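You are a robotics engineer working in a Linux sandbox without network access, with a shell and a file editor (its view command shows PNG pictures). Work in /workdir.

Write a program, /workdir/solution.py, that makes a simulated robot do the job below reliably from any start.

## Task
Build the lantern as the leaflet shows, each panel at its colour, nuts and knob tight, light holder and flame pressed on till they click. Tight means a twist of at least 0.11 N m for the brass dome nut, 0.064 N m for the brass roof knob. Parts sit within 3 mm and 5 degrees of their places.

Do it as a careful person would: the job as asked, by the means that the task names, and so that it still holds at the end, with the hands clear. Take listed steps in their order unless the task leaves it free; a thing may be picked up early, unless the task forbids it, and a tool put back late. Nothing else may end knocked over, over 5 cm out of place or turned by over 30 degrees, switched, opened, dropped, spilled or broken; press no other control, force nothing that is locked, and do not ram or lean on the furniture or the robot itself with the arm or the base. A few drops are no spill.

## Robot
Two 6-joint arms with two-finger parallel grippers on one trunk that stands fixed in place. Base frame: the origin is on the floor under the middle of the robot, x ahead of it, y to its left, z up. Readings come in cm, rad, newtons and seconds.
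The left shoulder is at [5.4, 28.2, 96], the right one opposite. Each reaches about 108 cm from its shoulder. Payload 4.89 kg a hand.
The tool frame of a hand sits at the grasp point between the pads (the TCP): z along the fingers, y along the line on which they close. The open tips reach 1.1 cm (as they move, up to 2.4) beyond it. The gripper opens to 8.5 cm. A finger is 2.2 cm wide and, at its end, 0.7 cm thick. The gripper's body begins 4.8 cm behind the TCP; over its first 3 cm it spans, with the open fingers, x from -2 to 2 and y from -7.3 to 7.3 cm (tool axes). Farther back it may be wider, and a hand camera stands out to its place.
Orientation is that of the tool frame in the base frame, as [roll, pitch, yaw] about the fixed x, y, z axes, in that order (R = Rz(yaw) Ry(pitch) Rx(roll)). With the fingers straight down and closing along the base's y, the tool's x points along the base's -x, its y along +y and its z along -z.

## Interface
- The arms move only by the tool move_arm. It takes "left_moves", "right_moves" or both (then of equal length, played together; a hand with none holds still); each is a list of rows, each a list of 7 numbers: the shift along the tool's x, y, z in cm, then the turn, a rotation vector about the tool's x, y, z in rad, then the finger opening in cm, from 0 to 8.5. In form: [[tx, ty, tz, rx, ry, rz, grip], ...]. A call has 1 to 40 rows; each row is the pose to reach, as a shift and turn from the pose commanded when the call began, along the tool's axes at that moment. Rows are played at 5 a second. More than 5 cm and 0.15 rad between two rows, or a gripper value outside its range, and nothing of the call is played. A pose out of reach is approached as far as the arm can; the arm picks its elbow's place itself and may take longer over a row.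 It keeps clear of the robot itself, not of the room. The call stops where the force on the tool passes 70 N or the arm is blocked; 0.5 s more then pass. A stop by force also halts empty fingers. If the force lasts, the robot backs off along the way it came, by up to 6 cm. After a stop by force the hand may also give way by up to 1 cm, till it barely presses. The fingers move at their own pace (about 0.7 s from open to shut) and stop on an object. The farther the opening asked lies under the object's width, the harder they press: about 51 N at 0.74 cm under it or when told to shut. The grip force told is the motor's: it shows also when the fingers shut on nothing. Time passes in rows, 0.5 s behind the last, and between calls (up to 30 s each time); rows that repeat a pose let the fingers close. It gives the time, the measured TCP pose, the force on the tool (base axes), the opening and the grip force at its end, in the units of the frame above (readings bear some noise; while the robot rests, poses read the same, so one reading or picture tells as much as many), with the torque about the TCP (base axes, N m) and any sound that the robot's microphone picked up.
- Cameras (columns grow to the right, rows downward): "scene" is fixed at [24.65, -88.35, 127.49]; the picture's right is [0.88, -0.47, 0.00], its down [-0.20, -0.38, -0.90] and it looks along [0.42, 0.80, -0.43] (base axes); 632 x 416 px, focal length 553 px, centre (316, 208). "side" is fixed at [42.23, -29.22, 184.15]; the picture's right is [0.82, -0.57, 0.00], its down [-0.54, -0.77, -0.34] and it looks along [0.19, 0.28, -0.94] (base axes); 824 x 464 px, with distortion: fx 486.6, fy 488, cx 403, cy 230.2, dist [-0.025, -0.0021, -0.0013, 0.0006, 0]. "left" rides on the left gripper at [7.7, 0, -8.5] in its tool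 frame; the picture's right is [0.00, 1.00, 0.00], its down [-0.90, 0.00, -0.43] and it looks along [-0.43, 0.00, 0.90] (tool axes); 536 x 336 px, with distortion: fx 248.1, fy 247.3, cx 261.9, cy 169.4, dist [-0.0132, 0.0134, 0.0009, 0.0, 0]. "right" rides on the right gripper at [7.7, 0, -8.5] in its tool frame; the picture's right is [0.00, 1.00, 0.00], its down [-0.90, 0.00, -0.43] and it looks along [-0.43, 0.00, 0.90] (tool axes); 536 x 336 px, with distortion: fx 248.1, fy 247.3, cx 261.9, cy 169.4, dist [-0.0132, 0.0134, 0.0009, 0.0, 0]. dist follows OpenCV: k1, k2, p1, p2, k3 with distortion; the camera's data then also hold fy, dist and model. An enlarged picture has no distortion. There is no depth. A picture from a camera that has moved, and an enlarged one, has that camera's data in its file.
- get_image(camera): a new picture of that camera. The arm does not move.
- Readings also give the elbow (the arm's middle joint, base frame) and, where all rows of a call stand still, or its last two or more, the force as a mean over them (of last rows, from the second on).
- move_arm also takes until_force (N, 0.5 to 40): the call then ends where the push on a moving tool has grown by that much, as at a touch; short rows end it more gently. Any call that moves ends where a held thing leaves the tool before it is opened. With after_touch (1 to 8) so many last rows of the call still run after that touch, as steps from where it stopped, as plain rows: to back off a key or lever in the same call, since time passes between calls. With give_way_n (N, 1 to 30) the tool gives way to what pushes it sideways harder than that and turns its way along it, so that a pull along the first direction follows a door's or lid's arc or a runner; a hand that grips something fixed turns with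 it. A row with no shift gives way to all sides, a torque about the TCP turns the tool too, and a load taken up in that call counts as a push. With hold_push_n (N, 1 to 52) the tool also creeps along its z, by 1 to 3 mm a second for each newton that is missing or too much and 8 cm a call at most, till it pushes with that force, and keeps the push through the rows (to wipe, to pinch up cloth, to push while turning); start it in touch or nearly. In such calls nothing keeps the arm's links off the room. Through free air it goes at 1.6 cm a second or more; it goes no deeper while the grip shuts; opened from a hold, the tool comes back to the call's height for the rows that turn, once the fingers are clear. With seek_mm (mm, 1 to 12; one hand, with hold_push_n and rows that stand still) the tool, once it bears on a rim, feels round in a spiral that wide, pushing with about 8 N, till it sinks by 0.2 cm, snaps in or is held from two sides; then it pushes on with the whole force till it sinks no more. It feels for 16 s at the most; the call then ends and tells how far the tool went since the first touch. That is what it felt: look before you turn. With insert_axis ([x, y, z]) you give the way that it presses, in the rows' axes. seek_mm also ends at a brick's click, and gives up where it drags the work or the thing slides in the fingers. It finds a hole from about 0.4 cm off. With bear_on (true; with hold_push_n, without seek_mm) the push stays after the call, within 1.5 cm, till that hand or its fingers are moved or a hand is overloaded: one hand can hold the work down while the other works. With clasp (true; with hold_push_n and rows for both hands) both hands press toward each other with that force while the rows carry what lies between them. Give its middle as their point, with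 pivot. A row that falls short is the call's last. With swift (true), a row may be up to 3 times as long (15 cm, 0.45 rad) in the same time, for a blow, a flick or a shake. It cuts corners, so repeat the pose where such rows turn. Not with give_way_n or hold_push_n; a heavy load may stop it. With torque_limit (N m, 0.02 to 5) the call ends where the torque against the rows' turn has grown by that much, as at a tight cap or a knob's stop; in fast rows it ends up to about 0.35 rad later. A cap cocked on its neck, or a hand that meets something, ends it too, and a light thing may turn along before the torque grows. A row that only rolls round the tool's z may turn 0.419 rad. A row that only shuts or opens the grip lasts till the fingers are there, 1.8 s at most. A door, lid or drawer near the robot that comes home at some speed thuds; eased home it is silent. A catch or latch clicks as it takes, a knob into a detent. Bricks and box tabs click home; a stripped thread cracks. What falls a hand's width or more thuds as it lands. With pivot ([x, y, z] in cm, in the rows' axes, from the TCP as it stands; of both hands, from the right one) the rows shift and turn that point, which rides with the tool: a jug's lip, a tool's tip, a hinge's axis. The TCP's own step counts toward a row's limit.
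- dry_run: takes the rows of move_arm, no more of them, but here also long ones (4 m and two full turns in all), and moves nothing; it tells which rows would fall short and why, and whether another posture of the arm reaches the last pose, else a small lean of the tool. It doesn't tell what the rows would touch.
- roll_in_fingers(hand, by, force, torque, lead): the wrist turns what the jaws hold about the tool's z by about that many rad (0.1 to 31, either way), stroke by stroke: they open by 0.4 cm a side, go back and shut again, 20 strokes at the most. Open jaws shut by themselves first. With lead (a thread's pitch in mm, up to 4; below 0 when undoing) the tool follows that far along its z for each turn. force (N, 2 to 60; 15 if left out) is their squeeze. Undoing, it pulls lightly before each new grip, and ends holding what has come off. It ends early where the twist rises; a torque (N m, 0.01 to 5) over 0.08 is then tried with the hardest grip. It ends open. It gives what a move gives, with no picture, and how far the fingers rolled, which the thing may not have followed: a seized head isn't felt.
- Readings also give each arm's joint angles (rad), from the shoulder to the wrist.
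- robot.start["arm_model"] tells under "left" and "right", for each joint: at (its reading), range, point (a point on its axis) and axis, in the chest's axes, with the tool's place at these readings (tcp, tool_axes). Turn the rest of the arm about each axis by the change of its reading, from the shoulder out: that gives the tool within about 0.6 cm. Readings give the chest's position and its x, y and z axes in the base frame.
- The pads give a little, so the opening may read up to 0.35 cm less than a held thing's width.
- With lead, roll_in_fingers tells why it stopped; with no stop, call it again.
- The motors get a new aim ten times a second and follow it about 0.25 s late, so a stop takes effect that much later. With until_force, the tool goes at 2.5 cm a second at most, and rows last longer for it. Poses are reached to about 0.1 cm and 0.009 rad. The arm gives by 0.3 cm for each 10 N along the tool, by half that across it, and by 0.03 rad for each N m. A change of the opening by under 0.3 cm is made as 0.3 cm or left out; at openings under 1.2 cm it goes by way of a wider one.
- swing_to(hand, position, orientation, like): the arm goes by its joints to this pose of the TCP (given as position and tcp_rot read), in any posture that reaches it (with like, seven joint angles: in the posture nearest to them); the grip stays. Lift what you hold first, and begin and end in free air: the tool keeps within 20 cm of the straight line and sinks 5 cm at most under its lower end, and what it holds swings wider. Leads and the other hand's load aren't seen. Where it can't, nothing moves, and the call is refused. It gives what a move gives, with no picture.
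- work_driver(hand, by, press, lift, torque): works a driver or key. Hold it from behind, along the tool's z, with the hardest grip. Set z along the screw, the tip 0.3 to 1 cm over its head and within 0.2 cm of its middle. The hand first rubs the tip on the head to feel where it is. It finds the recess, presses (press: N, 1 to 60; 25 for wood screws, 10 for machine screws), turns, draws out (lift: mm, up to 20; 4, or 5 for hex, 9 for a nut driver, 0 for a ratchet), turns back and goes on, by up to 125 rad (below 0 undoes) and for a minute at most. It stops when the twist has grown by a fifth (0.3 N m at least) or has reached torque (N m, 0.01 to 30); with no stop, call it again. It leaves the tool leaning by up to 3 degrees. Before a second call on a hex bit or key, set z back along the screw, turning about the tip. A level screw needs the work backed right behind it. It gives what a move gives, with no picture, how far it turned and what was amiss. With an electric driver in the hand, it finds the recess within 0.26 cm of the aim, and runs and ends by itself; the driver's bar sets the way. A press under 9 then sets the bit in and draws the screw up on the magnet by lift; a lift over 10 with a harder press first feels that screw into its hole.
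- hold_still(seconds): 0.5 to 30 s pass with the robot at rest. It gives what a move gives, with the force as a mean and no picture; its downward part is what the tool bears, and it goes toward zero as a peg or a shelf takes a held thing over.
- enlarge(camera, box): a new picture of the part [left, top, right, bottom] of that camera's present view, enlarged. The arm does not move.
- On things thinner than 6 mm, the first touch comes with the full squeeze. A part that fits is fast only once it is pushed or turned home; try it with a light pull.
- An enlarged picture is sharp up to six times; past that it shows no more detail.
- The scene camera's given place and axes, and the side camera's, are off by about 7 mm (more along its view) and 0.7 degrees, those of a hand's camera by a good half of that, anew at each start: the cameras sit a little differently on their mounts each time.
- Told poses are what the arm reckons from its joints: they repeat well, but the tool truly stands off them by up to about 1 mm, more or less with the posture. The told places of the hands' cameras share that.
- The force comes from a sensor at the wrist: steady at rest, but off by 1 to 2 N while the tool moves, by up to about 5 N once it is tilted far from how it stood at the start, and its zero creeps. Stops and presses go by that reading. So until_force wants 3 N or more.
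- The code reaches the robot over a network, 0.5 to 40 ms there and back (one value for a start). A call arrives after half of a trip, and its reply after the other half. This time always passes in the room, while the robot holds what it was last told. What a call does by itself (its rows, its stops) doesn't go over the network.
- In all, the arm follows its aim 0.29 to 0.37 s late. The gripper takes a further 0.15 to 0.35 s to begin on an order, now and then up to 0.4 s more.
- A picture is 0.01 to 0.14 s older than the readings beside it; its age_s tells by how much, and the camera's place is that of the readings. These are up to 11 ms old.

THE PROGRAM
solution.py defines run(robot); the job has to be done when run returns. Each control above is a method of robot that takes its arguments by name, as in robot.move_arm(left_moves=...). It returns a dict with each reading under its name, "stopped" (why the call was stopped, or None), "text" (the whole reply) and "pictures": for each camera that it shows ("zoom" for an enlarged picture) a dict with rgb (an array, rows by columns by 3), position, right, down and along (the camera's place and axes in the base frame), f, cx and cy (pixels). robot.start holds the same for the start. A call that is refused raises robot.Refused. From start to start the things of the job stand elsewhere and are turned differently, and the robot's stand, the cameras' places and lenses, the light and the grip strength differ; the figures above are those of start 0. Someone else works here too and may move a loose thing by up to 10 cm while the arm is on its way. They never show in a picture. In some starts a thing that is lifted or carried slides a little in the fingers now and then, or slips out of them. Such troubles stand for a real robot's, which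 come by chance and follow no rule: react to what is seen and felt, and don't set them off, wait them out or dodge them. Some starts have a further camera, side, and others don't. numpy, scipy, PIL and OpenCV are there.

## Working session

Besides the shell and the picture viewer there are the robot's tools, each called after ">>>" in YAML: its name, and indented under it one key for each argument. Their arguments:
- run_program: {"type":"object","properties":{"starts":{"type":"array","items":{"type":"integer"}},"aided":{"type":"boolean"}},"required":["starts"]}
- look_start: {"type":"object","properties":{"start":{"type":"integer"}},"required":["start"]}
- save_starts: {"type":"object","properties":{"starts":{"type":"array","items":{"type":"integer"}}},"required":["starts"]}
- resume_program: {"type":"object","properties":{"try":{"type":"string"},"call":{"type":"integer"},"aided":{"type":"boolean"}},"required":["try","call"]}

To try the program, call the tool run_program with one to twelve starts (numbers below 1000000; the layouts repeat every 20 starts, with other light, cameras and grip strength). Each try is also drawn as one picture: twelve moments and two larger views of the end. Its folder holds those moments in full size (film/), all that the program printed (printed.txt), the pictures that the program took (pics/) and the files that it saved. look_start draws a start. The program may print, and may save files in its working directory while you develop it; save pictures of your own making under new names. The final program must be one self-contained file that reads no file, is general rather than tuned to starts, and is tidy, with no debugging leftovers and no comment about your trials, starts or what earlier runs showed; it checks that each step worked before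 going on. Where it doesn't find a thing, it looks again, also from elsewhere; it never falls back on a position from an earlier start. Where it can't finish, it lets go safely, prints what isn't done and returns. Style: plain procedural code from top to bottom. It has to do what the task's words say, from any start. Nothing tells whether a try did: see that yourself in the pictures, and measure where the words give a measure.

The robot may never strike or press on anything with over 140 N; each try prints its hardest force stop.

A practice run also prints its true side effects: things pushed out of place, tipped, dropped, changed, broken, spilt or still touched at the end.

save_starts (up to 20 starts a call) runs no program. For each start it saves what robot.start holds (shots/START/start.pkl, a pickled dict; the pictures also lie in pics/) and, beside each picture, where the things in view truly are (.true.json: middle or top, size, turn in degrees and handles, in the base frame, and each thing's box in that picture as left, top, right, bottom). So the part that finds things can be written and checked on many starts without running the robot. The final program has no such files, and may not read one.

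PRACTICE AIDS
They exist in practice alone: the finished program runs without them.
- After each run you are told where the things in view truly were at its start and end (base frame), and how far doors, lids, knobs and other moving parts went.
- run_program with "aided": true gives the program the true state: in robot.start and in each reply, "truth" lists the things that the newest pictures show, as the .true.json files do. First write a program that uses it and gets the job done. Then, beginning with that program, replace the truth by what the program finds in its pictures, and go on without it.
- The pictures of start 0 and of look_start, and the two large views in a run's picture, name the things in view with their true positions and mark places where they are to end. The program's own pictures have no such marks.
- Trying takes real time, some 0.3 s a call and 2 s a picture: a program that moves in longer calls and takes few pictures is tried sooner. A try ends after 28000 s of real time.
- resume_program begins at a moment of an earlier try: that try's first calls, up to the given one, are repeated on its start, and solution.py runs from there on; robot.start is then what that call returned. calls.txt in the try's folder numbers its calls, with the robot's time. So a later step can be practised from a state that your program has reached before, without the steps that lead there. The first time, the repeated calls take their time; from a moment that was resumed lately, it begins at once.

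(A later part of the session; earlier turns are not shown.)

```bash
cd /workdir && cat src/steps.py
```

```text
# ---------------------------------------------------------------- the lantern

def on_base(z, xy=(0, 0, 0), yaw=0.0):
    return S['base'] @ frame(xy + z * UP, rz(yaw))


def post_place(a, z=BASE_FLOOR):
    """Pose of the post that is turned by a on the base, so that its grooves face its neighbours."""
    return on_base(z, rz(a) @ (-5, 5, 0), a)


def all_round(T, turns):
    return [T @ M for M in standing(turns)]


def record(kind, T):
    S['done'].append((kind, inv(S['base']) @ T))
    S['built'] += [apply(inv(S['base']) @ T, piece) for piece in pieces_of(kind)]


def sight(wanted):
    """Measures things on the lantern, given as (kind, expected pose), from opposite sides. Gives None for what is not there."""
    targets = [(apply(T, POST_HEIGHT * UP), 2.2) if kind == 'post' else (middle(kind, T), size_of(kind) + 0.8) for kind, T in wanted]
    over = np.mean([point for point, _ in targets], 0)
    ahead = bearing(over - S['shoulder', 'right'])
    views = []
    for yaw in sorted((ahead + 1.4, ahead - 1.7), key=lambda a: abs(wrap(a - bearing(-S['aim', 'right'][:3, 0])))):
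        travel('right', above('right', raised(down(over, yaw), 6)), grip=None if S['held', 'right'] else 8.5)
        views.append([look('right', point, radius) for point, radius in targets])
    found = []
    for (kind, T), pair in zip(wanted, zip(*views)):
        share, T = measure(kind, T, list(pair), FIRM if kind != 'post' else (0.3, 0.3, 0.15, 0.004, 0.004, 0.08))
        found.append(None if share < 0.27 else by_notches(T, pair) if kind == 'post' else T)
    return found


def refined(*wanted):
    """The poses of things on the lantern: as they are seen, or else as they are expected."""
    return [T if P is None else P for (_, T), P in zip(wanted, sight(wanted))]


def rod_tops(corners):
    return [T[:3, 3] for T in refined(*[('rod', on_base(ROD_TOP, c)) for c in corners])]


def landmark():
    """The part that shows best where the lantern stands, and its height."""
    return ('top', POST_TOP) if any(kind == 'frame' for kind, _ in S['done']) else ('base', 0.0)


def find_lantern():
    """Measures anew where the lantern stands. Returns how far it has moved."""
    (kind, z), before = landmark(), S['base']
    T, = sight([(kind, on_base(z))])
    if T is None:
        quality, T, _ = examine(kind, on_base(z), 11)
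        T, = refined((kind, T if quality > 0.75 else on_base(z)))
    yaw = bearing(before[:3, 0])
    S['base'] = frame(vec(*T[:2, 3], before[2, 3]), rz(yaw + wrap(bearing(T[:3, 0]) - yaw, QUARTER)))
    return max(norm(apply(S['base'], c) - apply(before, c)) for c in CORNERS)


def seems_unmoved():
    kind, z = landmark()
    share, T = measure(kind, on_base(z), [look('right', on_base(z)[:3, 3], 10)], FIRM)
    return share > 0.27 and norm((T - on_base(z))[:2, 3]) < 0.3


def was_left_at(T):
    """Whether the part in question last left the fingers about over T."""
    return S['last'] is not None and not carrier() and norm((S['last'] - T)[:2, 3]) < 4


def is_there(kind, T, leeway=0.33):
    """Looks whether the part that last left the fingers sits at T."""
    P = sight([(kind, T)])[0] if was_left_at(T) else None
    if P is None:
        return False
    miss = middle(kind, P) - middle(kind, T)
    square = kind not in ('post', 'frame', 'roof') or abs(wrap(bearing(P[:3, 0]) - bearing(T[:3, 0]))) < 0.3
    return square and norm(miss[:2]) < 0.45 and abs(miss[2]) < leeway and P[2, 2] > 0.997


def handiest(poses, width):
    """Of these tool poses, the one that leaves the right hand and its wrist the most room."""
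    tall = obstacles()
    poses = [G for G in poses if reachable('right', G)]
    if not poses:
        raise Trouble('the hand cannot get to the place on the lantern')
    return min(poses, key=lambda G: abs(posture('right', G)[2]) - 0.3 * posture('right', G)[0] - 3 * min(clearance('right', G, width, tall), 2.5))


def hover(goals):
    """Brings the load to whichever of these poses, just over its seat, suits the hand best. Returns the tool's pose."""
    kind, H = S['held', 'right'][0], check_hold('right')
    G = handiest([T @ inv(H) for T in goals], opening('right') + 1.2)
    travel('right', above('right', G))
    if kind != 'frame' and not seems_unmoved() and find_lantern() > 0.3:
        raise Trouble('the lantern has been moved')
    G = bring('right', G @ H)
    short = lower('right', 2.5)
    return raised(G, short + 0.4) if short > 0.2 else G


def enter(G, depth, push=3.0):
    """Lowers the load from G by depth. Where it lands on a rim, it pecks at places further and further round."""
    kind, H = S['held', 'right']
    spread, twist = (0.5 if kind in SIDES else 1, 1, 1), 0.015 * (kind in ('frame', 'roof', *SIDES))
    for k in range(25):
        there = G @ H @ frame(0.06 * k ** 0.5 * level(2.4 * k) * spread, rz(twist * wrap(k, 3))) @ inv(H)
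        go('right', at_height(S['aim', 'right'], G[2, 3]), there)
        settle('right', there)
        if lower('right', S['aim', 'right'][2, 3] - G[2, 3] + depth, push, 0.12) < 0.2:
            return
    raise Trouble('the %s does not go in' % kind)


def seat(T, inward=0.0):
    """Lowers the load until it rests, which should be at the height of T. If it stops short, it is wiggled."""
    kind, H = S['held', 'right']

    def left():
        return (tcp('right') @ H)[2, 3] - T[2, 3]

    if left() > 2.0:
        lower('right', left() - 1.5, 8.0, 0.45)
    towards = inward * unit((S['base'][:3, 3] - tcp('right')[:3, 3]) * (1, 1, 0) + 1e-9)
    for twist in (0.0, 0.04, -0.08, 0.04):
        play('right', [shifted(S['aim', 'right'], np.r_[towards + 0.1 * UP, 0, 0, twist * (kind == 'post')])] * 2)
        lower('right', left() + 0.6, 5.0, 0.15)
        if left() < 0.25:
            break
    if left() > 1.0 + 0.25 * np.ptp(corners_of(kind)[:, 2]):
        raise Trouble('the %s does not go down to its place' % kind)


def leave(kind, T):
    let_go('right')
    if not is_there(kind, T):
        raise Trouble('the %s does not sit at its place' % kind)


def press(T, width, pushes, turns=4):
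    """Presses on the point T with the fingertips, harder and harder, till it clicks. Returns how far above T they end."""
    G = handiest([P @ tips_at((0, 0, 0), 0, 0, width) for P in all_round(T, turns)], width)
    travel('right', raised(G, 4.0), grip=width)
    settle('right', raised(G, 4.0))
    touched = lower('right', S['aim', 'right'][2, 3] - G[2, 3] + 0.6, 5.0, 0.2) > 0.2
    for push in pushes:
        if touched and tcp('right')[2, 3] - G[2, 3] > -1.4 and not S['clicked']:
            yielding = frame(0.015 * force('right') * (1, 1, 0)) @ S['aim', 'right']
            play('right', [yielding] * 10, hold_push_n=push)
    high = tcp('right')[2, 3] - G[2, 3]
    ease('right')
    if width:
        set_fingers('right', 1.6)       # lest they hold what has come between them
    go('right', raised(S['aim', 'right'], 2.0))
    return high


def click_home(kind, T, top, width):
    if not S['clicked']:
        press(raised(T, top), width, (12, 22, 32, 42, 50))
    if not (S['clicked'] and is_there(kind, T)):
        raise Trouble('the %s does not click home' % kind)
    record(kind, T)


def put_holder():
    if not (S['clicked'] or is_there('holder', on_base(BASE_FLOOR + 0.1))):
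        find_lantern()
        goals = all_round(on_base(2.8), 24)
        fetch('holder', goals)
        enter(hover(goals), 0.75, 10.0)
        lower('right', 0.8, 4.0, 0.15)
        let_go('right')
    click_home('holder', on_base(BASE_FLOOR), 0.5, 1.3)


def draw_near():
    """Slides the lantern, by the holder, as far as it takes for the right hand to reach over all four rods."""
    tops = [down(on_base(ROD_TOP + 13.5, c)[:3, 3]) for c in CORNERS]
    way = next((d for d in np.arange(0, 9, 0.5) if all(posture('right', frame((-d, 0, 0)) @ T)[0] > 0.7 for T in tops)), 9)
    if way > 0.5:
        width, height = GRIPS['holder']
        G = handiest([on_base(BASE_FLOOR) @ tips_at(height * UP, a, 0, width) for a in SIDES.values()], width + 1.2)
        travel('right', raised(G, 2.0), grip=width + 1.2)
        if lower('right', 2.0) > 0.3:
            raise Trouble('something is in the way of the fingers at the holder')
        set_fingers('right', 0.0)
        go('right', frame((-way, 0, 0)) @ S['aim', 'right'], step=0.4)
        S['base'] = frame((-way, 0, 0)) @ S['base']
        set_fingers('right', width + 1.2)
        find_lantern()


def put_light():
    if not is_there('light', on_base(2.3)):
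        goals = all_round(raised(flatten(*refined(('holder', on_base(BASE_FLOOR)))), 1.8), 24)
        fetch('light', goals)
        enter(hover(goals), 0.95)
        lower('right', 0.9, 4.0, 0.15)
        leave('light', on_base(2.3))
    record('light', on_base(2.3))


def put_flame():
    T = flatten(*refined(('light', on_base(2.3))))
    if not (S['clicked'] or is_there('flame', on_base(4.85))):
        goals = all_round(raised(T, 3.45), 24)
        fetch('flame', goals)
        enter(hover(goals), 0.85, 10.0)
        lower('right', 0.7, 4.0, 0.15)
        let_go('right')
    click_home('flame', frame(vec(*T[:2, 3], on_base(4.68)[2, 3]), S['base'][:3, :3]), 2.05, 0.7)


def put_post(a):
    if not is_there('post', post_place(a)):
        goals = [frame(rod_tops([rz(a) @ (-5, 5, 0)])[0] + 0.4 * UP, post_place(a)[:3, :3])]
        fetch('post', goals)
        enter(hover(goals), 1.2)
        seat(post_place(a), 0.05)
        leave('post', post_place(a))
    record('post', post_place(a))


def put_panel(colour):
    a = SIDES[colour]
    place = on_base(BASE_FLOOR, 5 * level(a), a)
    if not was_left_at(place):
        posts = refined(('post', post_place(a - QUARTER)), ('post', post_place(a + np.pi)))
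        ends = apply(posts[0], (0.85, 0, POST_HEIGHT)), apply(posts[1], (0, -0.85, POST_HEIGHT))
        goals = all_round(frame((ends[0] + ends[1]) / 2 + 0.4 * UP, rz(bearing(ends[0] - ends[1]) - QUARTER)), 2)
        fetch(colour, goals)
        enter(hover(goals), 1.2)
        seat(place)
        let_go('right')
    elif not is_there(colour, place, 0.6):
        S['last'] = frame(4.5 * level(bearing(place[:3, 0]))) @ place
        raise Trouble('the %s panel is not in its grooves' % colour)
    if abs(press(raised(place, PANEL_HEIGHT), 0.0, (10,), 2)) > 0.33:
        S['last'] = frame(4.5 * level(bearing(place[:3, 0]))) @ place
        raise Trouble('the %s panel does not sit at its place' % colour)
    record(colour, place)


def square_posts():
    """Turns back any post that the panels have twisted, holding it by the strip of its top that is outside them."""
    for _ in range(3):
        find_lantern()
        posts = zip(SIDES.values(), refined(*[('post', post_place(a)) for a in SIDES.values()]))
        twisted = [(a, T) for a, T in posts if abs(wrap(bearing(T[:3, 0]) - bearing(post_place(a)[:3, 0]), QUARTER)) > 0.045]
        if not twisted:
            return
        for a, T in twisted:
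            square = frame(T[:3, 3], post_place(a)[:3, :3])
            G = handiest([square @ tips_at((*xy, POST_HEIGHT - 1.0), yaw + b, 0, 2.2)
                          for xy, yaw in (((0, 1.55), QUARTER), ((-1.55, 0), 0)) for b in (0, np.pi)], 3.0)
            travel('right', raised(G, 3.5), grip=3.0)
            settle('right', raised(G, 3.5))
            if lower('right', 3.5) < 0.3:
                set_fingers('right', 2.0)
                set_fingers('right', 3.0)


def put_frame():
    if not is_there('frame', on_base(POST_TOP)):
        tops = np.array(rod_tops(CORNERS))
        arms = (tops - tops.mean(0)) @ (1, 1j, 0) / (np.array(CORNERS) @ (1, 1j, 0))
        goals = all_round(frame(tops.mean(0) + 0.4 * UP, rz(np.angle(arms.mean()))), 4)
        fetch('frame', goals)
        enter(hover(goals), 1.2)
        seat(on_base(POST_TOP))
        leave('frame', on_base(POST_TOP))
    record('frame', on_base(POST_TOP))


def screw_on(kind, T, top, torque):
    """Sets a nut or knob on the thread that ends at top, and turns it down to T until it is tight."""
    width, height = GRIPS[kind]
    seated = frame(vec(*top[:2], T[2, 3])) @ tips_at((height + 0.05) * UP, 0, 0, width)
    if is_there(kind, raised(T, 0.25), 0.5):
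        G = handiest([shifted(seated, (0, 0, 0.25, 0, 0, a)) for a in np.arange(12) * np.pi / 6], width + 1.2)
        travel('right', raised(G, 2.5), grip=width + 1.2)
        lower('right', 2.5)
    else:
        goals = all_round(frame(top + 0.4 * UP), 12)
        fetch(kind, goals)
        settle('right', hover(goals))
        lower('right', 1.6, 3.0, 0.1)
        part_with('right')
    for _ in range(7):
        before = tcp('right')
        reply = note(S['robot'].roll_in_fingers(hand='right', by=13, force=15, torque=torque, lead=0.8))
        S['aim', 'right'], S['grip', 'right'] = tcp('right'), opening('right')
        if reply['stopped']:
            break
        lower('right', tcp('right')[2, 3] - max(before[2, 3] - 0.16, seated[2, 3]), 3.0, 0.1)
        settle('right', before)
    if 'torque asked for' not in (reply['stopped'] or '') or not is_there(kind, T):
        raise Trouble('the %s does not go tight' % kind)
    record(kind, T)


def put_nut(corner):
    screw_on('nut', on_base(FRAME_TOP, corner), rod_tops([corner])[0], 0.16)


def put_roof():
    if not is_there('roof', on_base(ROOF_FOOT)):
        goals = all_round(raised(flatten(*refined(('frame', on_base(POST_TOP)))), 1.4), 4)
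        fetch('roof', goals)
        enter(hover(goals), 0.95)
        seat(on_base(ROOF_FOOT))
        leave('roof', on_base(ROOF_FOOT))
    record('roof', on_base(ROOF_FOOT))


def put_knob():
    screw_on('knob', on_base(ROOF_FOOT + 3.96), refined(('roof', on_base(ROOF_FOOT)))[0][:3, 3] + 4.85 * UP, 0.1)


# ---------------------------------------------------------------- the job

def back_off():
    """Opens empty fingers and lifts the hands. If both are empty, the lantern is measured anew, as it may have been pushed."""
    for hand in ('right', 'left'):
        if not S['held', hand] and S['grip', hand] < opening(hand) + 0.1:
            let_go(hand)
        go(hand, above(hand, S['aim', hand]))
    if 'leaflet' in S and not carrier():
        find_lantern()


def persist(step, *arguments):
    """Does a step. When it goes wrong, the hands back off and it begins again from where things now are."""
    S.update(last=None, failed=[], clicked=False)
    troubles = []
    while len(troubles) < 12 and sum('not to be found' in trouble for trouble in troubles) < 2:
        S['attempt'] = len(troubles)
        try:
            if troubles:
                back_off()
            return step(*arguments)
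        except (Trouble, S['robot'].Refused) as trouble:
            troubles.append(str(trouble))
    raise Trouble(troubles[-1])


def get_bearings():
    S['base'] = calibrate('right', 'base')
    S['leaflet'] = S['base'][:3, 3] + (14.5, 0, 0)
    take_stock(survey(*lookouts('roof')[0]), ['roof'])
    calibrate('left', 'post', S['base'][2, 3] + TRAY - TABLE)
    take_stock(survey(*lookouts('post')[0]), ['post', *SIDES])


def stand_clear():
    """Puts down whatever a hand still holds, and takes both hands away from the lantern."""
    if carrier() and S['width', carrier()] > 8:
        hand_over(carrier(), [])
    if carrier():
        set_down(carrier())
    park('left')
    park('right')


JOB = [('finding the base', get_bearings), ('light holder', put_holder), ('drawing the base near', draw_near),
       ('tea light', put_light), ('flame', put_flame),
       *[('post', put_post, a) for a in (-QUARTER, np.pi, 0.0, QUARTER)],
       *[(colour + ' panel', put_panel, colour) for colour in ('green', 'pink', 'yellow', 'blue')],
       ('squaring the posts', square_posts), ('top frame', put_frame),
       *[('nut', put_nut, CORNERS[k]) for k in (0, 3, 1, 2)], ('roof', put_roof), ('knob', put_knob)]


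def run(robot):
    begin(robot)
    for number, (_, step, *arguments) in enumerate(JOB):
        try:
            persist(step, *arguments)
        except Trouble as trouble:
            print('Stopped: %s. Not done: %s.' % (trouble, ', '.join(name for name, *_ in JOB[number:])))
            break
    else:
        print('The lantern is built.')
    try:
        persist(stand_clear)
    except Trouble as trouble:
        print('The hands could not be taken away: %s.' % trouble)
```

```bash
cd /workdir && sed -n 1,330p src/handle.py
```

```text
# ---------------------------------------------------------------- getting about

BODY = [box(2.0, 7.3, (-10.0, -4.8)), box((-5.4, 0), 3.0, (-11.7, -8.0)), box((0, 9.5), 2.0, (-11.3, -8.0)),
        box(3.8, 3.8, (-16.0, -10.0)), box(5.0, 5.0, (-30.0, -16.0))]           # the hand behind its fingers, in tool axes
JOINT_RADIUS = 5.5
OUTWARD = {'left': vec(0, 1, 0), 'right': vec(0, -1, 0)}


def hand_boxes(width):
    """Corners of boxes, in tool axes, that cover the hand at this opening; the two pads come first."""
    y, tip = width / 2, tip_reach(width)
    finger = box(1.15, (y, y + 0.9), (tip - 3.9, tip)), box(1.8, (y, y + 3.0), (-4.8, tip - 3.6))
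    return np.array([piece * (1, side, 1) for piece in finger for side in (1, -1)] + BODY)


def filled(pieces):
    """Points all through the boxes round these pieces."""
    grids = [np.meshgrid(*[np.linspace(low, high, int((high - low) / 1.3) + 2) for low, high in zip(piece.min(0), piece.max(0))])
             for piece in pieces]
    return np.concatenate([np.stack(grid, -1).reshape(-1, 3) for grid in grids])


def obstacles():
    """Points on the leaflet, the lantern and the tall loose parts."""
    leaflet = [S['leaflet'] + (z / 2, y, z) for y in range(-22, 23, 2) for z in range(0, 28, 2)]
    return np.concatenate([leaflet, apply(S['base'], filled(RIM + RODS + S['built'])), *S['things'].values()])


def hand_gap(G, width, points):
    """How far a hand with its tool at G stays from these points."""
    boxes, q = hand_boxes(width), apply(inv(G), points)
    gaps = np.maximum(0, np.maximum(boxes.min(1)[:, None] - q, q - boxes.max(1)[:, None]))
    return float(np.sqrt((gaps ** 2).sum(2).min()))


def clearance(hand, G, width, points):
    """How far hand and wrist stay from these points and, the pads apart, from the table."""
    joints = posture(hand, G)[3]
    wrist = min(np.linalg.norm(points - joints[:, None], axis=2).min(), joints[:, 2].min() - TRAY) - JOINT_RADIUS
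    return min(hand_gap(G, width, points), wrist, apply(G, hand_boxes(width)[2:])[..., 2].min() - TRAY)


def within_reach(hand, T):
    """T with the fingers tipped away from the shoulder as far as it takes to get there."""
    axis = np.cross(level(bearing(T[:3, 3] - S['shoulder', hand])), UP)
    tipped = [shifted(T, np.r_[0, 0, 0, a * axis]) for a in np.arange(0, 0.9, 0.05)]
    return next((M for M in tipped if posture(hand, M)[0] > 0.6), tipped[-1])


def skyline():
    return TABLE + max(piece[:, 2].max() for piece in RODS + S['built'])


def safe_height(hand, T):
    """The TCP height at which the hand, turned like T, and its load pass over everything."""
    lowest_point = (np.r_[hand_boxes(0.0), hand_boxes(8.5)] @ T[2, :3]).min() - 1.3
    if S['held', hand]:
        kind, H = S['held', hand]
        lowest_point = min(lowest_point, lowest(kind, T @ H) - T[2, 3] - 3.0)
    return skyline() - lowest_point


def above(hand, T, height=0.0):
    return within_reach(hand, at_height(T, max(T[2, 3], height, safe_height(hand, T))))


def travel(hand, T, grip=None, alone=True):
    """Up, across and down to T. Unless the hands are to meet, the other one gets out of the way first."""
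    if alone:
        park(OTHER[hand])
    start = S['aim', hand]
    height = max(safe_height(hand, M) for M in [start] + between(hand, start, T, 200, 0.3))
    if start[2, 3] < height - 0.2:
        go(hand, above(hand, start, height))
    top = above(hand, T, height)
    go(hand, top, grip=grip)
    if top[2, 3] > T[2, 3] + 0.01:
        go(hand, T)


def park(hand):
    """Takes a hand to its own side; with a load it stays over the table."""
    place = S['leaflet'] - (22, 0, 0) + 34 * OUTWARD[hand] if S['held', hand] else vec(52, -5, 0) + 43 * OUTWARD[hand]
    home = at_height(down(place), 108)
    if norm(S['aim', hand] - home) > 0.5:
        travel(hand, home, alone=False)


def lower(hand, distance, limit=4.0, step=0.3, way=-UP):
    """Goes straight down, or along way, until something is felt. Returns how much of the distance is left."""
    goal = S['aim', hand][:3, 3] + distance * way
    for _ in range(int(np.ceil(distance / step / 40))):
        start = S['aim', hand]
        left = (goal - start[:3, 3]) @ way
        shifts = np.linspace(0, left, int(abs(left) / step) + 2)[1:41]
        if play(hand, [frame(d * way) @ start for d in shifts], until_force=limit)['stopped']:
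            break
    return float((goal - tcp(hand)[:3, 3]) @ way)


def settle(hand, T, tolerance=0.04):
    """Works off what the hand, or the foot of its load, is left beside where the pose T would have it."""
    point = S['held', hand][1][:3, 3] if S['held', hand] else np.zeros(3)
    for _ in range(5):
        miss = (apply(T, point) - apply(tcp(hand), point)) * (1, 1, 0)
        if norm(miss) < tolerance:
            break
        there = frame(miss) @ S['aim', hand]
        play(hand, [raised(there, 0.2), there])


def ease(hand):
    """Lifts the hand until it no longer presses."""
    for _ in range(4):
        if force(hand)[2] > 2.5:
            play(hand, [raised(S['aim', hand], 0.03 * force(hand)[2])] * 2)
    S['aim', hand] = frame(tcp(hand)[:3, 3], S['aim', hand][:3, :3])


def set_fingers(hand, width):
    S['grip', hand] = min(8.5, width)
    play(hand, [S['aim', hand]] * 3)


def let_go(hand, spare=1.2):
    if S['held', hand]:
        part_with(hand)
    set_fingers(hand, opening(hand) + spare)


# ---------------------------------------------------------------- looking for things

# Expected errors of a pose, and how far the edges are sought in each round when it is only roughly known.
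FIRM, LOOSE, ASKEW = (0.3, 0.3, 0.15, 0.01, 0.01, 0.03), (0.6, 0.6, 0.5, 0.06, 0.06, 0.25), (0.6, 0.6, 0.6, 0.3, 0.3, 0.3)
COARSE = (0.8, 0.6, 0.4, 0.25, 0.15, 0.08, 0.05)
LOOK_ALIKES = ('flame', 'nut', 'knob')
# Where the hands look from: x and y from where the base stood, and the height.
LOOKOUTS = {'right': [(-8, -27, 104), (-17, -36, 106), (2, -32, 100), (-14, -6, 106), (-14, 20, 104), (-10, -52, 106)],
            'left': [(-13, 32, 110), (-20, 22, 110), (-4, 34, 104), (-18, 44, 108), (-12, 6, 106)]}
SPACES = {'right': [(-14, -30, 106), (-10, -48, 106), (-14, 4, 106)], 'left': [(-12, 6, 106), (-16, 20, 108)]}


def lookout(hand, place):
    return within_reach(hand, down(S['leaflet'] * (1, 1, 0) - (14.5, 0, 0) + place))


def lookouts(kind):
    """Hands and tool poses from which to survey the table, beginning where this part is laid out."""
    if 'leaflet' not in S:
        return [('right', down(p)) for p in ((62, -14, 110), (72, -20, 104), (58, -30, 112), (62, 0, 108))]
    hands = ('left', 'right') if kind in ('post', *SIDES) else ('right', 'left')
    return [(hand, lookout(hand, place)) for hand in hands for place in LOOKOUTS[hand]]


def hand_for(p):
    """The hand that is to look closely at this place: the right one, unless the left gets there more easily."""
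    slack = {hand: posture(hand, down(p + 8 * UP))[0] for hand in OTHER}
    return 'right' if slack['right'] > min(2.0, slack['left']) else 'left'


def alike(kind):
    return LOOK_ALIKES if kind in LOOK_ALIKES else (kind,)


def is_loose(kind, T):
    """False for parts of the lantern, drawings on the leaflet, places out of reach, and where nothing would bear a part."""
    if 'leaflet' not in S:
        return True
    p = middle(kind, T)
    over, high = np.abs(apply(inv(S['base']), p)[:2]).max() < 7, lowest(kind, T) > TABLE + (2.5 if kind == 'frame' else 1.3)
    on_leaflet = p[0] > S['leaflet'][0] - 1.0 and abs(p[1] - S['leaflet'][1]) < 24
    built = any(norm(p - middle(other, S['base'] @ P)) < 1.8 for other, P in S['done'] if other in alike(kind))
    return (over == high or over and size_of(kind) > 5) and not (on_leaflet or built) and posture(hand_for(p), down(p))[0] > -12


def take_stock(view, kinds):
    """Notes where tall parts stand, as the hands have to keep clear of them."""
    for kind in kinds:
        found = detect(view, kind, STANDING[kind], on_level(view, view['centre'], GROUND), 24)
        for n, T in enumerate([T for score, T in found if score > (0.6 if kind == 'roof' else 0.45) and is_loose(kind, T)][:4 if kind == 'post' else 1]):
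            S['things'][kind, n] = apply(T, filled([corners_of(kind)]))


def strike_off(kind, T):
    """Forgets where a part stood that is about to be taken; of a post, the pin that it stood on remains."""
    for (other, n), points in list(S['things'].items()):
        if other == kind and (kind != 'post' or norm(points.mean(0) - middle(kind, T)) < 2.5):
            del S['things'][kind, n]
            if kind == 'post':
                S['things']['pin', n] = vec(*points.mean(0)[:2], TRAY) + box(0.4, 0.4, (0, 2))


def survey(hand, T):
    """A wide view from this pose."""
    travel(hand, T, grip=None if S['held', hand] else 8.5)
    view = look(hand)
    S.setdefault(('grey', hand), table_grey([view]))
    if hand == 'right' and ('roof', 0) in S['things']:
        take_stock(view, ['roof'])
    return view


def likely(view, kind, centre, radius, least):
    """The few poses round centre in which the view seems most to show the part. After trouble it may lie anyhow, also on the lantern."""
    fallen = (S['attempt'] > 0 or least < 0.4) and 'leaflet' in S
    rests = [T for group in (STANDING, LYING, FALLEN, PROPPED)[:4 if fallen else 2] for T in group.get(kind, [])]
    areas = [(vec(*centre[:2], GROUND), radius, 3)]
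    if fallen and norm((S['base'][:3, 3] - centre)[:2]) < radius + 5:
        areas += [(apply(S['base'], z * UP), 4, 1) for z in (BASE_FLOOR, 4.2, FRAME_TOP)]
    found = []
    for place, reach, count in areas:
        hits = [(score - 0.1 * norm((middle(kind, T) - centre)[:2]) / radius, T)
                for score, T in detect(view, kind, rests, place, reach) if score > least and is_loose(kind, T)]
        found += sorted(hits, key=lambda hit: -hit[0])[:count]
    return [T for _, T in sorted(found, key=lambda hit: -hit[0])]


def spot(kind, least):
    """Yields likely poses of a loose part: first near where it was last, then wherever a hand's camera can see."""
    if S['last'] is not None:
        last, p = S['last'], middle(kind, S['last'])
        hand = hand_for(p)
        for yaw in (0.0, 1.6, -1.6):
            T = above(hand, down(p, bearing(p - S['shoulder', hand]) + yaw), skyline() + 9)
            yield from likely(survey(hand, T), kind, p, 13, least)
        yield last
    for hand, T in lookouts(kind):
        view = survey(hand, T)
        yield from likely(view, kind, on_level(view, view['centre'], GROUND), 26, least)


def examine(kind, guess, half):
    """Measures a part, which is within half of the guess, from close by. Returns how sure that is, its pose and the views."""
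    p = middle(kind, guess)
    hand, views, found = hand_for(p), [], [(0.0, kind, guess)]
    for yaw in (QUARTER, 0.0):
        travel(hand, above(hand, down(p, yaw)), grip=None if S['held', hand] else 8.5)
        views.append(look(hand, p, size_of(kind) + half))
    floor = vec(*p[:2], lowest(kind, guess))
    for other in alike(kind):
        for rests, spread in ((STANDING, LOOSE), (LYING, ASKEW), (STANDING, ASKEW), (FALLEN, ASKEW), (PROPPED, ASKEW)):
            for _, T in match(views, other, rests[other], floor, half)[:1] if other in rests else ():
                share, T = measure(other, T, views, spread, COARSE)
                found.append(((share + agreement(other, T, views) + 0.1 * (spread is LOOSE)) * (share > 0.25), other, T))
    quality, other, T = max(found, key=lambda f: f[0])
    if kind == 'post':
        T = turned_over(kind, T) if T[2, 2] < 0 else T
        T = measure(kind, by_notches(T, views), views, LOOSE)[1] if T[2, 2] > 0.85 else T
    if norm(T[:3, 2] - UP) * min(size_of(kind), 7) < (0.5 if kind in SIDES else 0.25):
        T = frame(middle(kind, T) - middle(kind, flatten(T))) @ flatten(T)
    return quality * (other == kind), by_strip(kind, T, views) if kind in SIDES and T[2, 2] < 0.97 else T, views


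def locate(kind):
    """Finds a loose part. Returns its pose and close views of it."""
    for least, enough in ((0.45, 0.9), (0.32, 0.75)):
        tried, best = [], (enough, None, None)
        for guess in spot(kind, least):
            if all(norm(middle(kind, guess) - p) > 1.0 for p in tried):
                tried.append(middle(kind, guess))
                quality, T, views = examine(kind, guess, max(2.2, 0.6 * size_of(kind)))
                quality -= 0.1 * sum(norm(G[:3, 3] - middle(kind, T)) < size_of(kind) + 3 for G in S['failed'][1:])
                if quality > best[0] and is_loose(kind, T):
                    best = quality, T, views
                if best[0] > 1.1:
                    break
        if best[1] is not None:
            return best[1:]
    raise Trouble('the %s is not to be found' % kind)


def calibrate(hand, kind, floor=None):
    """Finds how the hand's camera really sits, from views all round of one part, which may stand at a known height. Returns its pose."""
    for guess in spot(kind, 0.4):
        target = middle(kind, guess)
        ahead = bearing(target - S['shoulder', hand])
        views = []
        for yaw, lean in ((1.5, 0), (1.2, 0.4), (0, 0.45), (-1.2, 0.4), (-1.5, 0), (0, 0)):
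            T = down(target, ahead + yaw, lean)
            T[:3, 3] -= T[:3, 2] * (safe_height(hand, T) + 0.5 - target[2]) / np.cos(lean)
            travel(hand, within_reach(hand, T))
            views.append(look(hand, target, size_of(kind) + 0.5))
        matches = match(views[-1:], kind, STANDING[kind], vec(*target[:2], guess[2, 3]), 2.0)
        start = at_height(matches[0][1] if matches else guess, floor or GROUND)
        x, share = fit(MODELS[kind], lambda x, view: inv(view['told'] @ shifted(np.eye(4), x)) @ shifted(start, np.r_[x[6:9], 0, 0, x[9]]),
                       [0.4] * 3 + [0.01] * 3 + [1.0, 1.0, 0.002 if floor else 0.4, 0.15], views, (1.4, 1.2, 1.0, 0.8, 0.6, 0.4, 0.25, 0.15, 0.1, 0.06))
        if share > 0.5:
            S['fix', hand] = shifted(np.eye(4), x)
            return shifted(start, np.r_[x[6:9], 0, 0, x[9]])
    raise Trouble('the %s is not to be found' % kind)


# ---------------------------------------------------------------- choosing a grip

# Where a standing part is gripped: its width there, and the height of the fingertips over its foot.
GRIPS = {'holder': (4.5, 0.3), 'light': (3.8, 1.0), 'flame': (1.28, 0.3), 'post': (2.2, 7.8), 'frame': (3.81, -0.2),
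         'nut': (1.75, 0.3), 'roof': (2.36, 2.9), 'knob': (2.2, 0.6)}
# A part on its side: its width, how far from its foot it is gripped, and the tilt from which it rights itself when stood up.
SIDE_GRIPS = {'flame': (1.28, 0.8, 0.2), 'nut': (1.75, 1.1, 0.25), 'knob': (2.2, 1.7, 0.05), 'light': (3.8, 1.4, 0.5),
              'post': (2.2, 9.5, 0.0), 'roof': (7.38, 0.9, 0.7)}
# A panel by its faces: the lean of the fingers in its plane, and how far aside and how high their tips are.
FACE_GRIPS = [(0, 0, 7.9), (0, 1.8, 9.0), (0, 0, 9.8), (1.05, 2.0, 5.5), (0.9, 2.0, 5.5), (1.2, 2.0, 5.5), (QUARTER, 2.0, 5.0),
              (2.1, 2.0, 4.5), (2.6, 1.5, 3.6), (np.pi, 0, 4.0), (np.pi, 0, 2.2), (0.6, 1.5, 8.0)]
MOST_LEAN = 1.05                        # beyond this the hand's body would touch the table
PANEL_WIDTH = 8.6                       # a little more than the jaws open by themselves


def tips_at(p, yaw, lean, width):
    """The tool pose that puts the middle of the fingertips at p."""
    return down(p, yaw, lean) @ frame((0, 0, -tip_reach(width)))


def face_grips():
    """Costs and tool poses, in a panel's frame, of the grips on its faces."""
    return [(0.08 * n, tips_at((0, -side * y, z), camera * side * QUARTER, camera * lean, 0.3))
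            for n, (lean, y, z) in enumerate(FACE_GRIPS) for side in ((1, -1) if y else (1,)) for camera in (1, -1)]


def edge_grips(kind, T):
    """Costs and tool poses that put one fingertip on the top beside a flat panel, and the other just over it."""
    floor, grips = TABLE if lowest(kind, T) < TABLE + 3 else lowest(kind, T), []
    for side in (1, -1):
        near, far = (apply(T, (0, side * y, PANEL_HEIGHT / 2)) for y in (PANEL_WIDTH / 2, -PANEL_WIDTH / 2))
        across, tilt = level(bearing(far - near)), np.arcsin(min(0.6, (far[2] + 0.65 - floor) / 8.5))
        tip = vec(*near[:2], floor) - 0.5 * across
        R = rot(tilt * np.cross(across, UP))
        centre = tip + R @ (4.25 * across)
        grips += [(2 * tilt + 0.3 * abs(near[2] - floor), frame(centre, R) @ tips_at((0, 0, 0), bearing(across) + a, 0, 8.5)) for a in (QUARTER, -QUARTER)]
```

```bash
cd /workdir && sed -n 331,647p src/handle.py
```

```text
    return grips


def side_grips(kind, T):
    """Ways to grip a part on its side: leaning over its head to stand it up, or else just to move it."""
    (width, along, slack), tilt, yaw = SIDE_GRIPS[kind], np.arccos(T[2, 2]), bearing(-T[:3, 2])
    P = frame(R=rz(yaw + np.pi) @ rot([0, tilt, 0]))
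    P = frame(middle(kind, T) - middle(kind, P)) @ P
    best, p = np.clip(tilt - MOST_LEAN - slack, 0, 0.6), apply(P, along * UP)
    p[2] = max(lowest(kind, P) + 0.12, p[2] - 1.8)
    skews = (0, 0.15, -0.15) + (0.4, -0.4, 0.7, -0.7) * (kind in LOOK_ALIKES)
    return [(2 * abs(skew) + 0.2 * abs(lean - best) + 1.2 * (tilt - lean > MOST_LEAN + slack + 0.01 or camera < 0 and kind != 'post'), P,
             tips_at(p + 1.1 * abs(np.sin(lean)) * UP, yaw + skew + np.pi * (camera < 0), camera * lean, width), width)
            for lean in {best, 0.0, 0.7, -0.6} for skew in skews for camera in (1, -1)]


def ways_to_grip(kind, T):
    """The ways to close the fingers on a part at rest: (cost, the part's pose, the tool's pose, the width gripped)."""
    if kind in SIDES:
        by_faces = [(cost, T, T @ G, 0.3) for cost, G in face_grips()] if abs(T[2, 0]) < 0.92 else []
        return by_faces + [(cost + 2, T, G, PANEL_WIDTH) for cost, G in edge_grips(kind, T) if abs(T[2, 0]) > 0.85]
    if T[2, 2] < 0.85 and kind in SIDE_GRIPS:
        return side_grips(kind, T) + (side_grips(kind, turned_over(kind, T)) if kind == 'post' and T[2, 2] < 0.15 else [])
    width, height = GRIPS[kind]
    if kind == 'frame':
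        return [(0.0, T, T @ tips_at(5.1 * level(a) + height * UP, a + b, 0, width), width) for a in SIDES.values() for b in (QUARTER, -QUARTER)]
    yaws = SIDES.values() if kind in ('post', 'roof') else np.arange(24) * np.pi / 12
    return [(abs(lean), T, T @ tips_at((height + 0.9 * abs(lean)) * UP, a, lean, width), width) for a in yaws for lean in (0, 0.4, -0.4, 0.75, -0.75)]


def is_ready(hand, H, goals):
    """Whether a part that sits in this hand at H can be brought straight to one of the goals."""
    return hand == 'right' and H[2, 2] < -0.95 and any(reachable(hand, T @ inv(H)) for T in goals)


def detour(hand, kind, H, width, goals):
    """The cost of the handling that is still needed with a part that sits in this hand at H."""
    if is_ready(hand, H, goals):
        return 0.1 * min(abs(posture(hand, T @ inv(H))[2]) for T in goals)
    if kind in SIDES:
        giving = apply(inv(H), filled(hand_boxes(width)))
        return 1.5 if hand == 'left' and all(hand_gap(G, 2.4, giving) > 0.3 for _, G in face_grips()[:2]) else 3.5
    return 1.5 + 0.3 * (hand == 'left')


def way_out(G):
    """The direction from which the fingers come: from above, unless they close aslant."""
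    return UP if abs(G[2, 1]) < 0.05 else -G[:3, 2]


def choose_grip(kind, T, views, goals):
    """The grip that leaves most room and least work. Returns the hand, the part's pose, the tool's, the width and the opening."""
    floor, tall = lowest(kind, T), obstacles()
    rooms = [room(view, vec(*middle(kind, T)[:2], floor + 0.6), size_of(kind) + 4, (kind, T)) for view in views]
    options = [(cost + detour(hand, kind, inv(G) @ P, width, goals) + 0.05 * abs(posture(hand, G)[2]) + 0.5 * max(0, G[:3, 2] @ OUTWARD[hand])
                + sum(norm(G - other) < 1.0 for other in S['failed']), hand, P, G, width)
               for cost, P, G, width in ways_to_grip(kind, T) for hand in OTHER if G[2, 2] < 0.05 and reachable(hand, G, frame(3 * way_out(G)) @ G)]
    least, best = np.inf, None
    for cost, hand, P, G, width in sorted(options, key=lambda option: option[0]):
        for spare in (1.4, 0.7) if cost < least else ():
            gap = min(8.5, width + spare)
            free = min(clearance(hand, frame(d * way_out(G)) @ G, gap, tall) for d in (0, 3, 7, 11))
            tips = apply(G, filled(hand_boxes(gap)[:2]))
            tips = tips[tips[:, 2] < floor + 1.8]
            bare = np.mean([np.clip(distance(tips).min(), -0.7, 0.7) for distance in rooms]) if len(tips) else 0.7
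            total = cost + 0.4 * (1.4 - spare) + 0.7 - bare + 1.5 * max(0, 0.8 - free)
            if free > 0.05 and total < least:
                least, best = total, (hand, P, G, width, gap)
    if best is None:
        raise Trouble('the %s lies where no hand can take it' % kind)
    return best


# ---------------------------------------------------------------- taking, handing over and putting down

def close_on(hand, kind, T, G, width):
    """Shuts the fingers on the part at T. The hand is near G, and the pads draw the part in line with them."""
    set_fingers(hand, width - 0.14 if kind == 'light' else 8.2 if width == PANEL_WIDTH else 0.0)      # the tea light's shell is thin
    if abs(opening(hand) - width) > 0.27:
        raise Trouble('the fingers did not close on the %s' % kind)
    miss, H, tips = inv(tcp(hand)) @ G, inv(G) @ T, frame(tip_reach(width) * UP)
    H = tips @ frame(R=rot(np.arcsin(H[1, 2]) * unit(np.cross((0, 1, 0), H[:3, 2])))) @ inv(tips) @ H
    S['held', hand] = kind, frame(miss[:3, 3] * (1, 0, 1), rot(rotvec(miss[:3, :3]) * (0, 1, 0))) @ H
    S['width', hand] = opening(hand)


def straddle(hand, kind, T):
    """Rubs the lower fingertip along the top toward a flat panel, which spreads the jaws, and lays the other one down beyond it.

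    Returns the poses of the panel and the tool.
    """
    start = S['aim', hand]
    side = np.sign(start[2, 1])
    across, tilt = level(bearing(side * start[:3, 1])), np.arcsin(abs(start[2, 1]))
    tip = frame(apply(start, (0, -4.25 * side, tip_reach(8.5))))

    def slid(distance, turn):
        return frame(distance * across) @ shifted(tip, np.r_[0, 0, 0, turn * np.cross(UP, across)]) @ inv(tip) @ start

    go(hand, slid(0.8, 0), step=0.2)
    play(hand, [slid(0.8, 0)] * 8 + [slid(0.8 + 1.3 * t, tilt * np.clip(1.6 * t - 0.5, 0, 1)) for t in np.linspace(0, 1, 26)],
         hold_push_n=max(1.0, 6 + force(hand)[2]))
    G = tcp(hand)
    return frame(((G[:3, 3] - middle(kind, T)) @ across) * across) @ T, G


def take(kind, T, views, goals):
    """Grips a part that was just measured, with whichever hand suits, and lifts it a little."""
    strike_off(kind, T)
    S['last'] = T
    hand, T, G, width, gap = choose_grip(kind, T, views, goals)
    S['failed'].append(G)
    out, pads = way_out(G), apply(G, np.concatenate(hand_boxes(gap)[:2]))
    rest = 0.8 + (apply(T, corners_of(kind)) @ out).max() - (pads @ out).min()
    travel(hand, frame(rest * out) @ G, grip=gap)
    sight = [look(hand, apply(G, (0, 0, 2)), min(size_of(kind), 5) + 1)]
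    share, now = measure(kind, T, sight, FIRM)
    if share < 0.25 or norm(now[:3, 3] - T[:3, 3]) > 0.5:
        raise Trouble('the %s is no longer where it was seen' % kind)
    now = measure(kind, now, views + sight * 2, FIRM, (0.2, 0.15, 0.08, 0.05))[1]
    deeper = 0.45 if pads[:, 2].min() < lowest(kind, T) + 0.15 and kind != 'frame' else 0.0      # then the tips feel for the top
    T, G = (frame(middle(kind, now) - middle(kind, T)) @ M for M in (T, G))
    settle(hand, frame(rest * out) @ G, 0.06)
    short = lower(hand, (S['aim', hand] - G)[:3, 3] @ out + deeper, 3.0, 0.2 if deeper else 0.35, -out)
    if short > deeper + max(0.0, lowest(kind, T) - pads[:, 2].min()) + min(0.15 + 0.15 * len(S['failed']), 0.7):
        raise Trouble('something is in the way of the fingers at the %s' % kind)
    if deeper or short > 0.15:
        go(hand, raised(S['aim', hand], 0.1))
    if width == PANEL_WIDTH:
        T, G = straddle(hand, kind, T)
    close_on(hand, kind, T, G, width)
    if lower(hand, 3.0, 4.0 if kind in LOOK_ALIKES else 25.0, 0.5, UP) > 1.5:
        let_go(hand)
        raise Trouble('the %s is stuck' % kind)
    S['failed'].pop()


def check_hold(hand, least=0.3):
    """Measures how the load sits in the fingers now; it may have slid down or tipped in them. Of a panel, only the edge would show."""
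    kind, H = S['held', hand]
    if opening(hand) < S['width', hand] - 0.25:
        raise Trouble('the %s slipped out of the fingers' % part_with(hand))
    if kind in SIDES:
        return H
    view = look(hand, middle(kind, tcp(hand) @ H), size_of(kind) + 1.0, past_load=False)
    pivot = frame((0, 0, 1.5), rot([0, np.arctan2(-tcp(hand)[2, 0], -tcp(hand)[2, 2]), 0]))      # its z is the way that things slide

    def refit(slide, tip, spread, reaches, bonus):
        def sits(x):
            return pivot @ shifted(frame(slide * UP, rot([0, tip, 0])), x) @ inv(pivot) @ H

        x, share = fit(MODELS[kind], lambda x, view: inv(eye(view)) @ view['tool'] @ sits(x), spread, [view], reaches)
        return share + bonus, share, sits(x)

    slides = np.arange(0, min(3.0, size_of(kind)), 0.7)
    tries = [refit(0, 0, (0.005, 0.04, 0.04, 0.005, 0.012, 0.02), COARSE[3:], 0.12)]
    if tries[0][1] < 0.75:
        tries += [refit(slide, 0, (0.005, 0.04, 0.5, 0.005, 0.012, 0.02), COARSE[1:], 0) for slide in slides]
    if max(share for _, share, _ in tries) < 0.4:
        tries += [refit(slide, tip, (0.05, 0.04, 0.5, 0.005, 0.15, 0.02), COARSE[1:], -0.1) for slide in slides[::2] for tip in (0, 0.15, -0.15)]
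    _, share, now = max(tries, key=lambda t: t[0])
    if share < least:
        raise Trouble('the %s does not sit in the fingers as it should' % kind)
    S['held', hand] = kind, now if share > 0.3 else H
    return S['held', hand][1]


def bring(hand, T, least=0.3):
    """Carries the load to 2.5 over the pose T, looking how it sits. Returns the tool pose that would put it at T."""
    travel(hand, above(hand, T @ inv(S['held', hand][1])))
    travel(hand, raised(T @ inv(check_hold(hand, least)), 2.5))
    G = T @ inv(check_hold(hand, least))
    go(hand, raised(G, 2.5))
    return G


def ways_to_set_down(kind, H):
    """Costs and orientations of the tool that stand the load up, or else lay it down with its head to the robot."""
    angle = np.arctan2(H[0, 2], -H[2, 2])
    upright, flat = (np.clip(a, -MOST_LEAN, MOST_LEAN) for a in (-angle, np.copysign(QUARTER, angle) - angle))
    leans = [(0.0, -angle)] * int(abs(angle) < MOST_LEAN or kind == 'post') + [(4.0, flat)]
    if kind in SIDE_GRIPS and MOST_LEAN < abs(angle) < MOST_LEAN + SIDE_GRIPS[kind][2] + 0.12:
        leans.append((0.3, upright))
    turns = [(cost, down((0, 0, 0), yaw, lean)) for cost, lean in leans for yaw in np.arange(-np.pi, np.pi, np.pi / 10)]
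    return [(cost + (G @ H)[0, 2] * (cost > 1) + 0.1 * abs(bearing(-G[:3, 0])), G) for cost, G in turns]


def free_place(hand):
    """A pose in which the load rests on a bare piece of top that the right hand can get at."""
    (kind, H), tall, best = S['held', hand], obstacles(), (np.inf, None)
    for place in SPACES[hand]:
        centre = vec(*lookout(hand, place)[:2, 3], TRAY)
        distance = room(survey(hand, lookout(hand, place)), centre, 30)
        spots = ground(centre, 16, 1.0, TRAY).reshape(-1, 3)
        spots = spots[(spots[:, 0] > S['leaflet'][0] - 30.5) & (distance(spots) > 1.0)]
        options = []
        for cost, G in ways_to_set_down(kind, H) if len(spots) else ():
            G = frame(-vec(*middle(kind, G @ H)[:2], lowest(kind, G @ H))) @ G
            load, body = apply(G @ H, filled([corners_of(kind)])), apply(G, filled(hand_boxes(opening(hand) + 1.2)))
            bare = np.min([distance(spots + (*xy, 0)) - margin for points, margin in ((load, 3.5), (body[body[:, 2] < 3.5], 0.8))
                           for xy in np.unique(np.round(points[:, :2]), axis=0)], 0)
            options += [(cost + 1.5 * max(0, -b) - 0.2 * min(b, 2) + 0.02 * norm(p - centre), frame(p) @ G, p) for p, b in zip(spots, bare)]
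        for cost, G, p in sorted(options, key=lambda option: option[0]):
            if cost > best[0]:
                break
            if reachable(hand, G, raised(G, 10), spare=1.0) and reachable('right', down(p + 11 * UP), spare=2.5) and \
                    np.linalg.norm((tall - p)[:, :2], axis=1).min() > 5 and clearance(hand, raised(G, 1), opening(hand) + 1.2, tall) > 1.0:
                best = cost, G @ H
        if best[0] < 1.0:
            break
    if best[1] is None:
        raise Trouble('there is no free place to put the %s' % kind)
    return best[1]


def set_down(hand):
    """Puts the load on a free place, upright if the grip allows."""
    kind = S['held', hand][0]
    check_hold(hand, 0)
    bring(hand, free_place(hand), 0)
    lower(hand, 5.0, 3.0, 0.25)
    let_go(hand)
    go(hand, raised(S['aim', hand] @ frame((0, 0, -5.0 if kind == 'post' else -3.5)), 0.5))


def meeting(giver, goals):
    """Where the other hand can take over a panel. Returns the panel's pose, the grip on it and tool poses to see its faces from."""
    (kind, H), taker, tall = S['held', giver], OTHER[giver], obstacles()
    giving = apply(inv(H), filled(hand_boxes(opening(giver) + 0.5)))
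    grips = sorted(((cost + detour(taker, kind, inv(G), 0.3, goals) + sum(norm(G - other) < 1.0 for other in S['failed']), G)
                    for cost, G in face_grips() if hand_gap(G, 2.4, giving) > 0.3), key=lambda grip: grip[0])
    swings = [np.zeros(3)] + [a * level(b) for a in (0.3, 0.6, 0.9) for b in np.arange(8) * np.pi / 4]
    places = [(0.03 * back + 0.04 * up, vec(S['leaflet'][0] - back, S['base'][1, 3] + 14.5, skyline() + up)) for back in (19, 23, 27) for up in (2, 5, 9)]
    options = []
    for cost, grip in grips[:4]:
        for swing in swings:
            for yaw in np.arange(12) * np.pi / 6:
                P = frame(R=rot(swing)) @ down((0, 0, 0), yaw) @ inv(grip)
                gives, takes = (P @ inv(H))[:3, 2], (P @ grip)[:3, 2]
                strain = 1.5 * norm(swing) + 2 * max(0, gives[2] + 0.4) + (gives - takes) @ OUTWARD[giver] - 0.3 * gives[0]
                options += [(cost + strain + extra, frame(p - middle(kind, P)) @ P, grip) for extra, p in places]
    for _, P, grip in sorted(options, key=lambda option: option[0]):
        own, G = [P @ inv(H) @ frame((0, 0, -d)) for d in (0, 10)], P @ grip
        if not (reachable(giver, *own, spare=1.0) and reachable(taker, G, G @ frame((0, 0, -7)), spare=1.0)):
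            continue
        other = apply(P, giving)
        sights = [V for V in (G @ frame((0, 0, -7), rz(a)) for a in (QUARTER, -QUARTER))
                  if V[:3, 0] @ own[0][:3, 2] > -0.5 and reachable(taker, V) and abs(posture(taker, V)[2] - posture(taker, G)[2]) < 2
                  and clearance(taker, V, 2.4, other) > 1.5]
        if sights and min(clearance(giver, M, opening(giver), tall) for M in own) > 2 and min(clearance(taker, M, 2.4, tall) for M in [G] + sights) > 2:
            return P, grip, sights
    raise Trouble('the hands cannot meet to pass the %s panel' % kind)


def hand_over(giver, goals):
    """Passes a panel to the other hand."""
    kind, H, taker = S['held', giver][0], check_hold(giver), OTHER[giver]
    T, grip, sights = meeting(giver, goals)
    near = T @ grip @ frame((0, 0, -7))
    aside = frame(22 * OUTWARD[taker]) @ near
    S['failed'].append(grip)
    travel(giver, T @ inv(H))
    travel(taker, aside, grip=2.4, alone=False)
    T, views = tcp(giver) @ check_hold(giver), []
    try:
        go(taker, near)
        for V in sights + [near]:
            go(taker, V)
            views.append(look(taker, middle(kind, T), 7.5))
            views[-1]['fingers'] += [apply(inv(eye(views[-1])) @ tcp(giver), piece) for piece in finger_shapes(opening(giver))]
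        pads = frame(apply(tcp(giver), (0, 0, 1.5)), tcp(giver)[:3, :3])
        for tips in ((0,), (0.2, -0.2, 0.4, -0.4)):
            guesses = [raised(pads @ frame(R=rot([0, tip, 0])) @ inv(pads) @ T, -slide) for tip in tips for slide in (0, 1, 2, 3)]
            share, P = max((measure(kind, guess, views, ASKEW, COARSE) for guess in guesses), key=lambda m: m[0])
            if share > 0.6:
                break
        if share < 0.35:
            raise Trouble('the %s panel is not in the %s hand as it should be' % (kind, giver))
        S['held', giver] = kind, inv(tcp(giver)) @ P
        if hand_gap(P @ grip, 2.4, apply(tcp(giver), filled(hand_boxes(opening(giver))))) < 0.1:
            raise Trouble('the %s panel has slid in the fingers' % kind)
        go(taker, P @ grip @ frame((0, 0, -5.5)))
        if lower(taker, 5.5, way=(P @ grip)[:3, 2]) > 1.0:
            raise Trouble('something is in the way of the fingers at the %s panel' % kind)
        close_on(taker, kind, P, P @ grip, 0.3)
        S['failed'].pop()
        let_go(giver, 2.0)
        if S['width', giver] > 8:       # the jaws open no wider, so the panel is drawn out of them lengthwise
            lower(taker, 8.0, 30.0, 0.5, P[:3, 2] * np.sign(grip[2, 3] - PANEL_HEIGHT / 2))
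    finally:
        if S['held', taker]:
            go(giver, S['aim', giver] @ frame((0, 0, -10)))
            park(giver)
        else:
            set_fingers(taker, 2.4)
            go(taker, near, aside)


def carrier():
    return next((hand for hand in OTHER if S['held', hand]), None)


def fetch(kind, goals):
    """Gets a part into the right hand so that it can be brought to one of the goals. Now and then, after trouble, it is gripped anew."""
    anew = S['attempt'] % 3 == 0 and carrier()
    for _ in range(8):
        hand = carrier()
        if not hand:
            take(kind, *locate(kind), goals)
        elif is_ready(hand, S['held', hand][1], goals) and not anew:
            return
        elif kind in SIDES:
            hand_over(hand, goals)
        else:
            set_down(hand)
        anew = False
    raise Trouble('the %s does not come to sit right in the hand' % kind)
```

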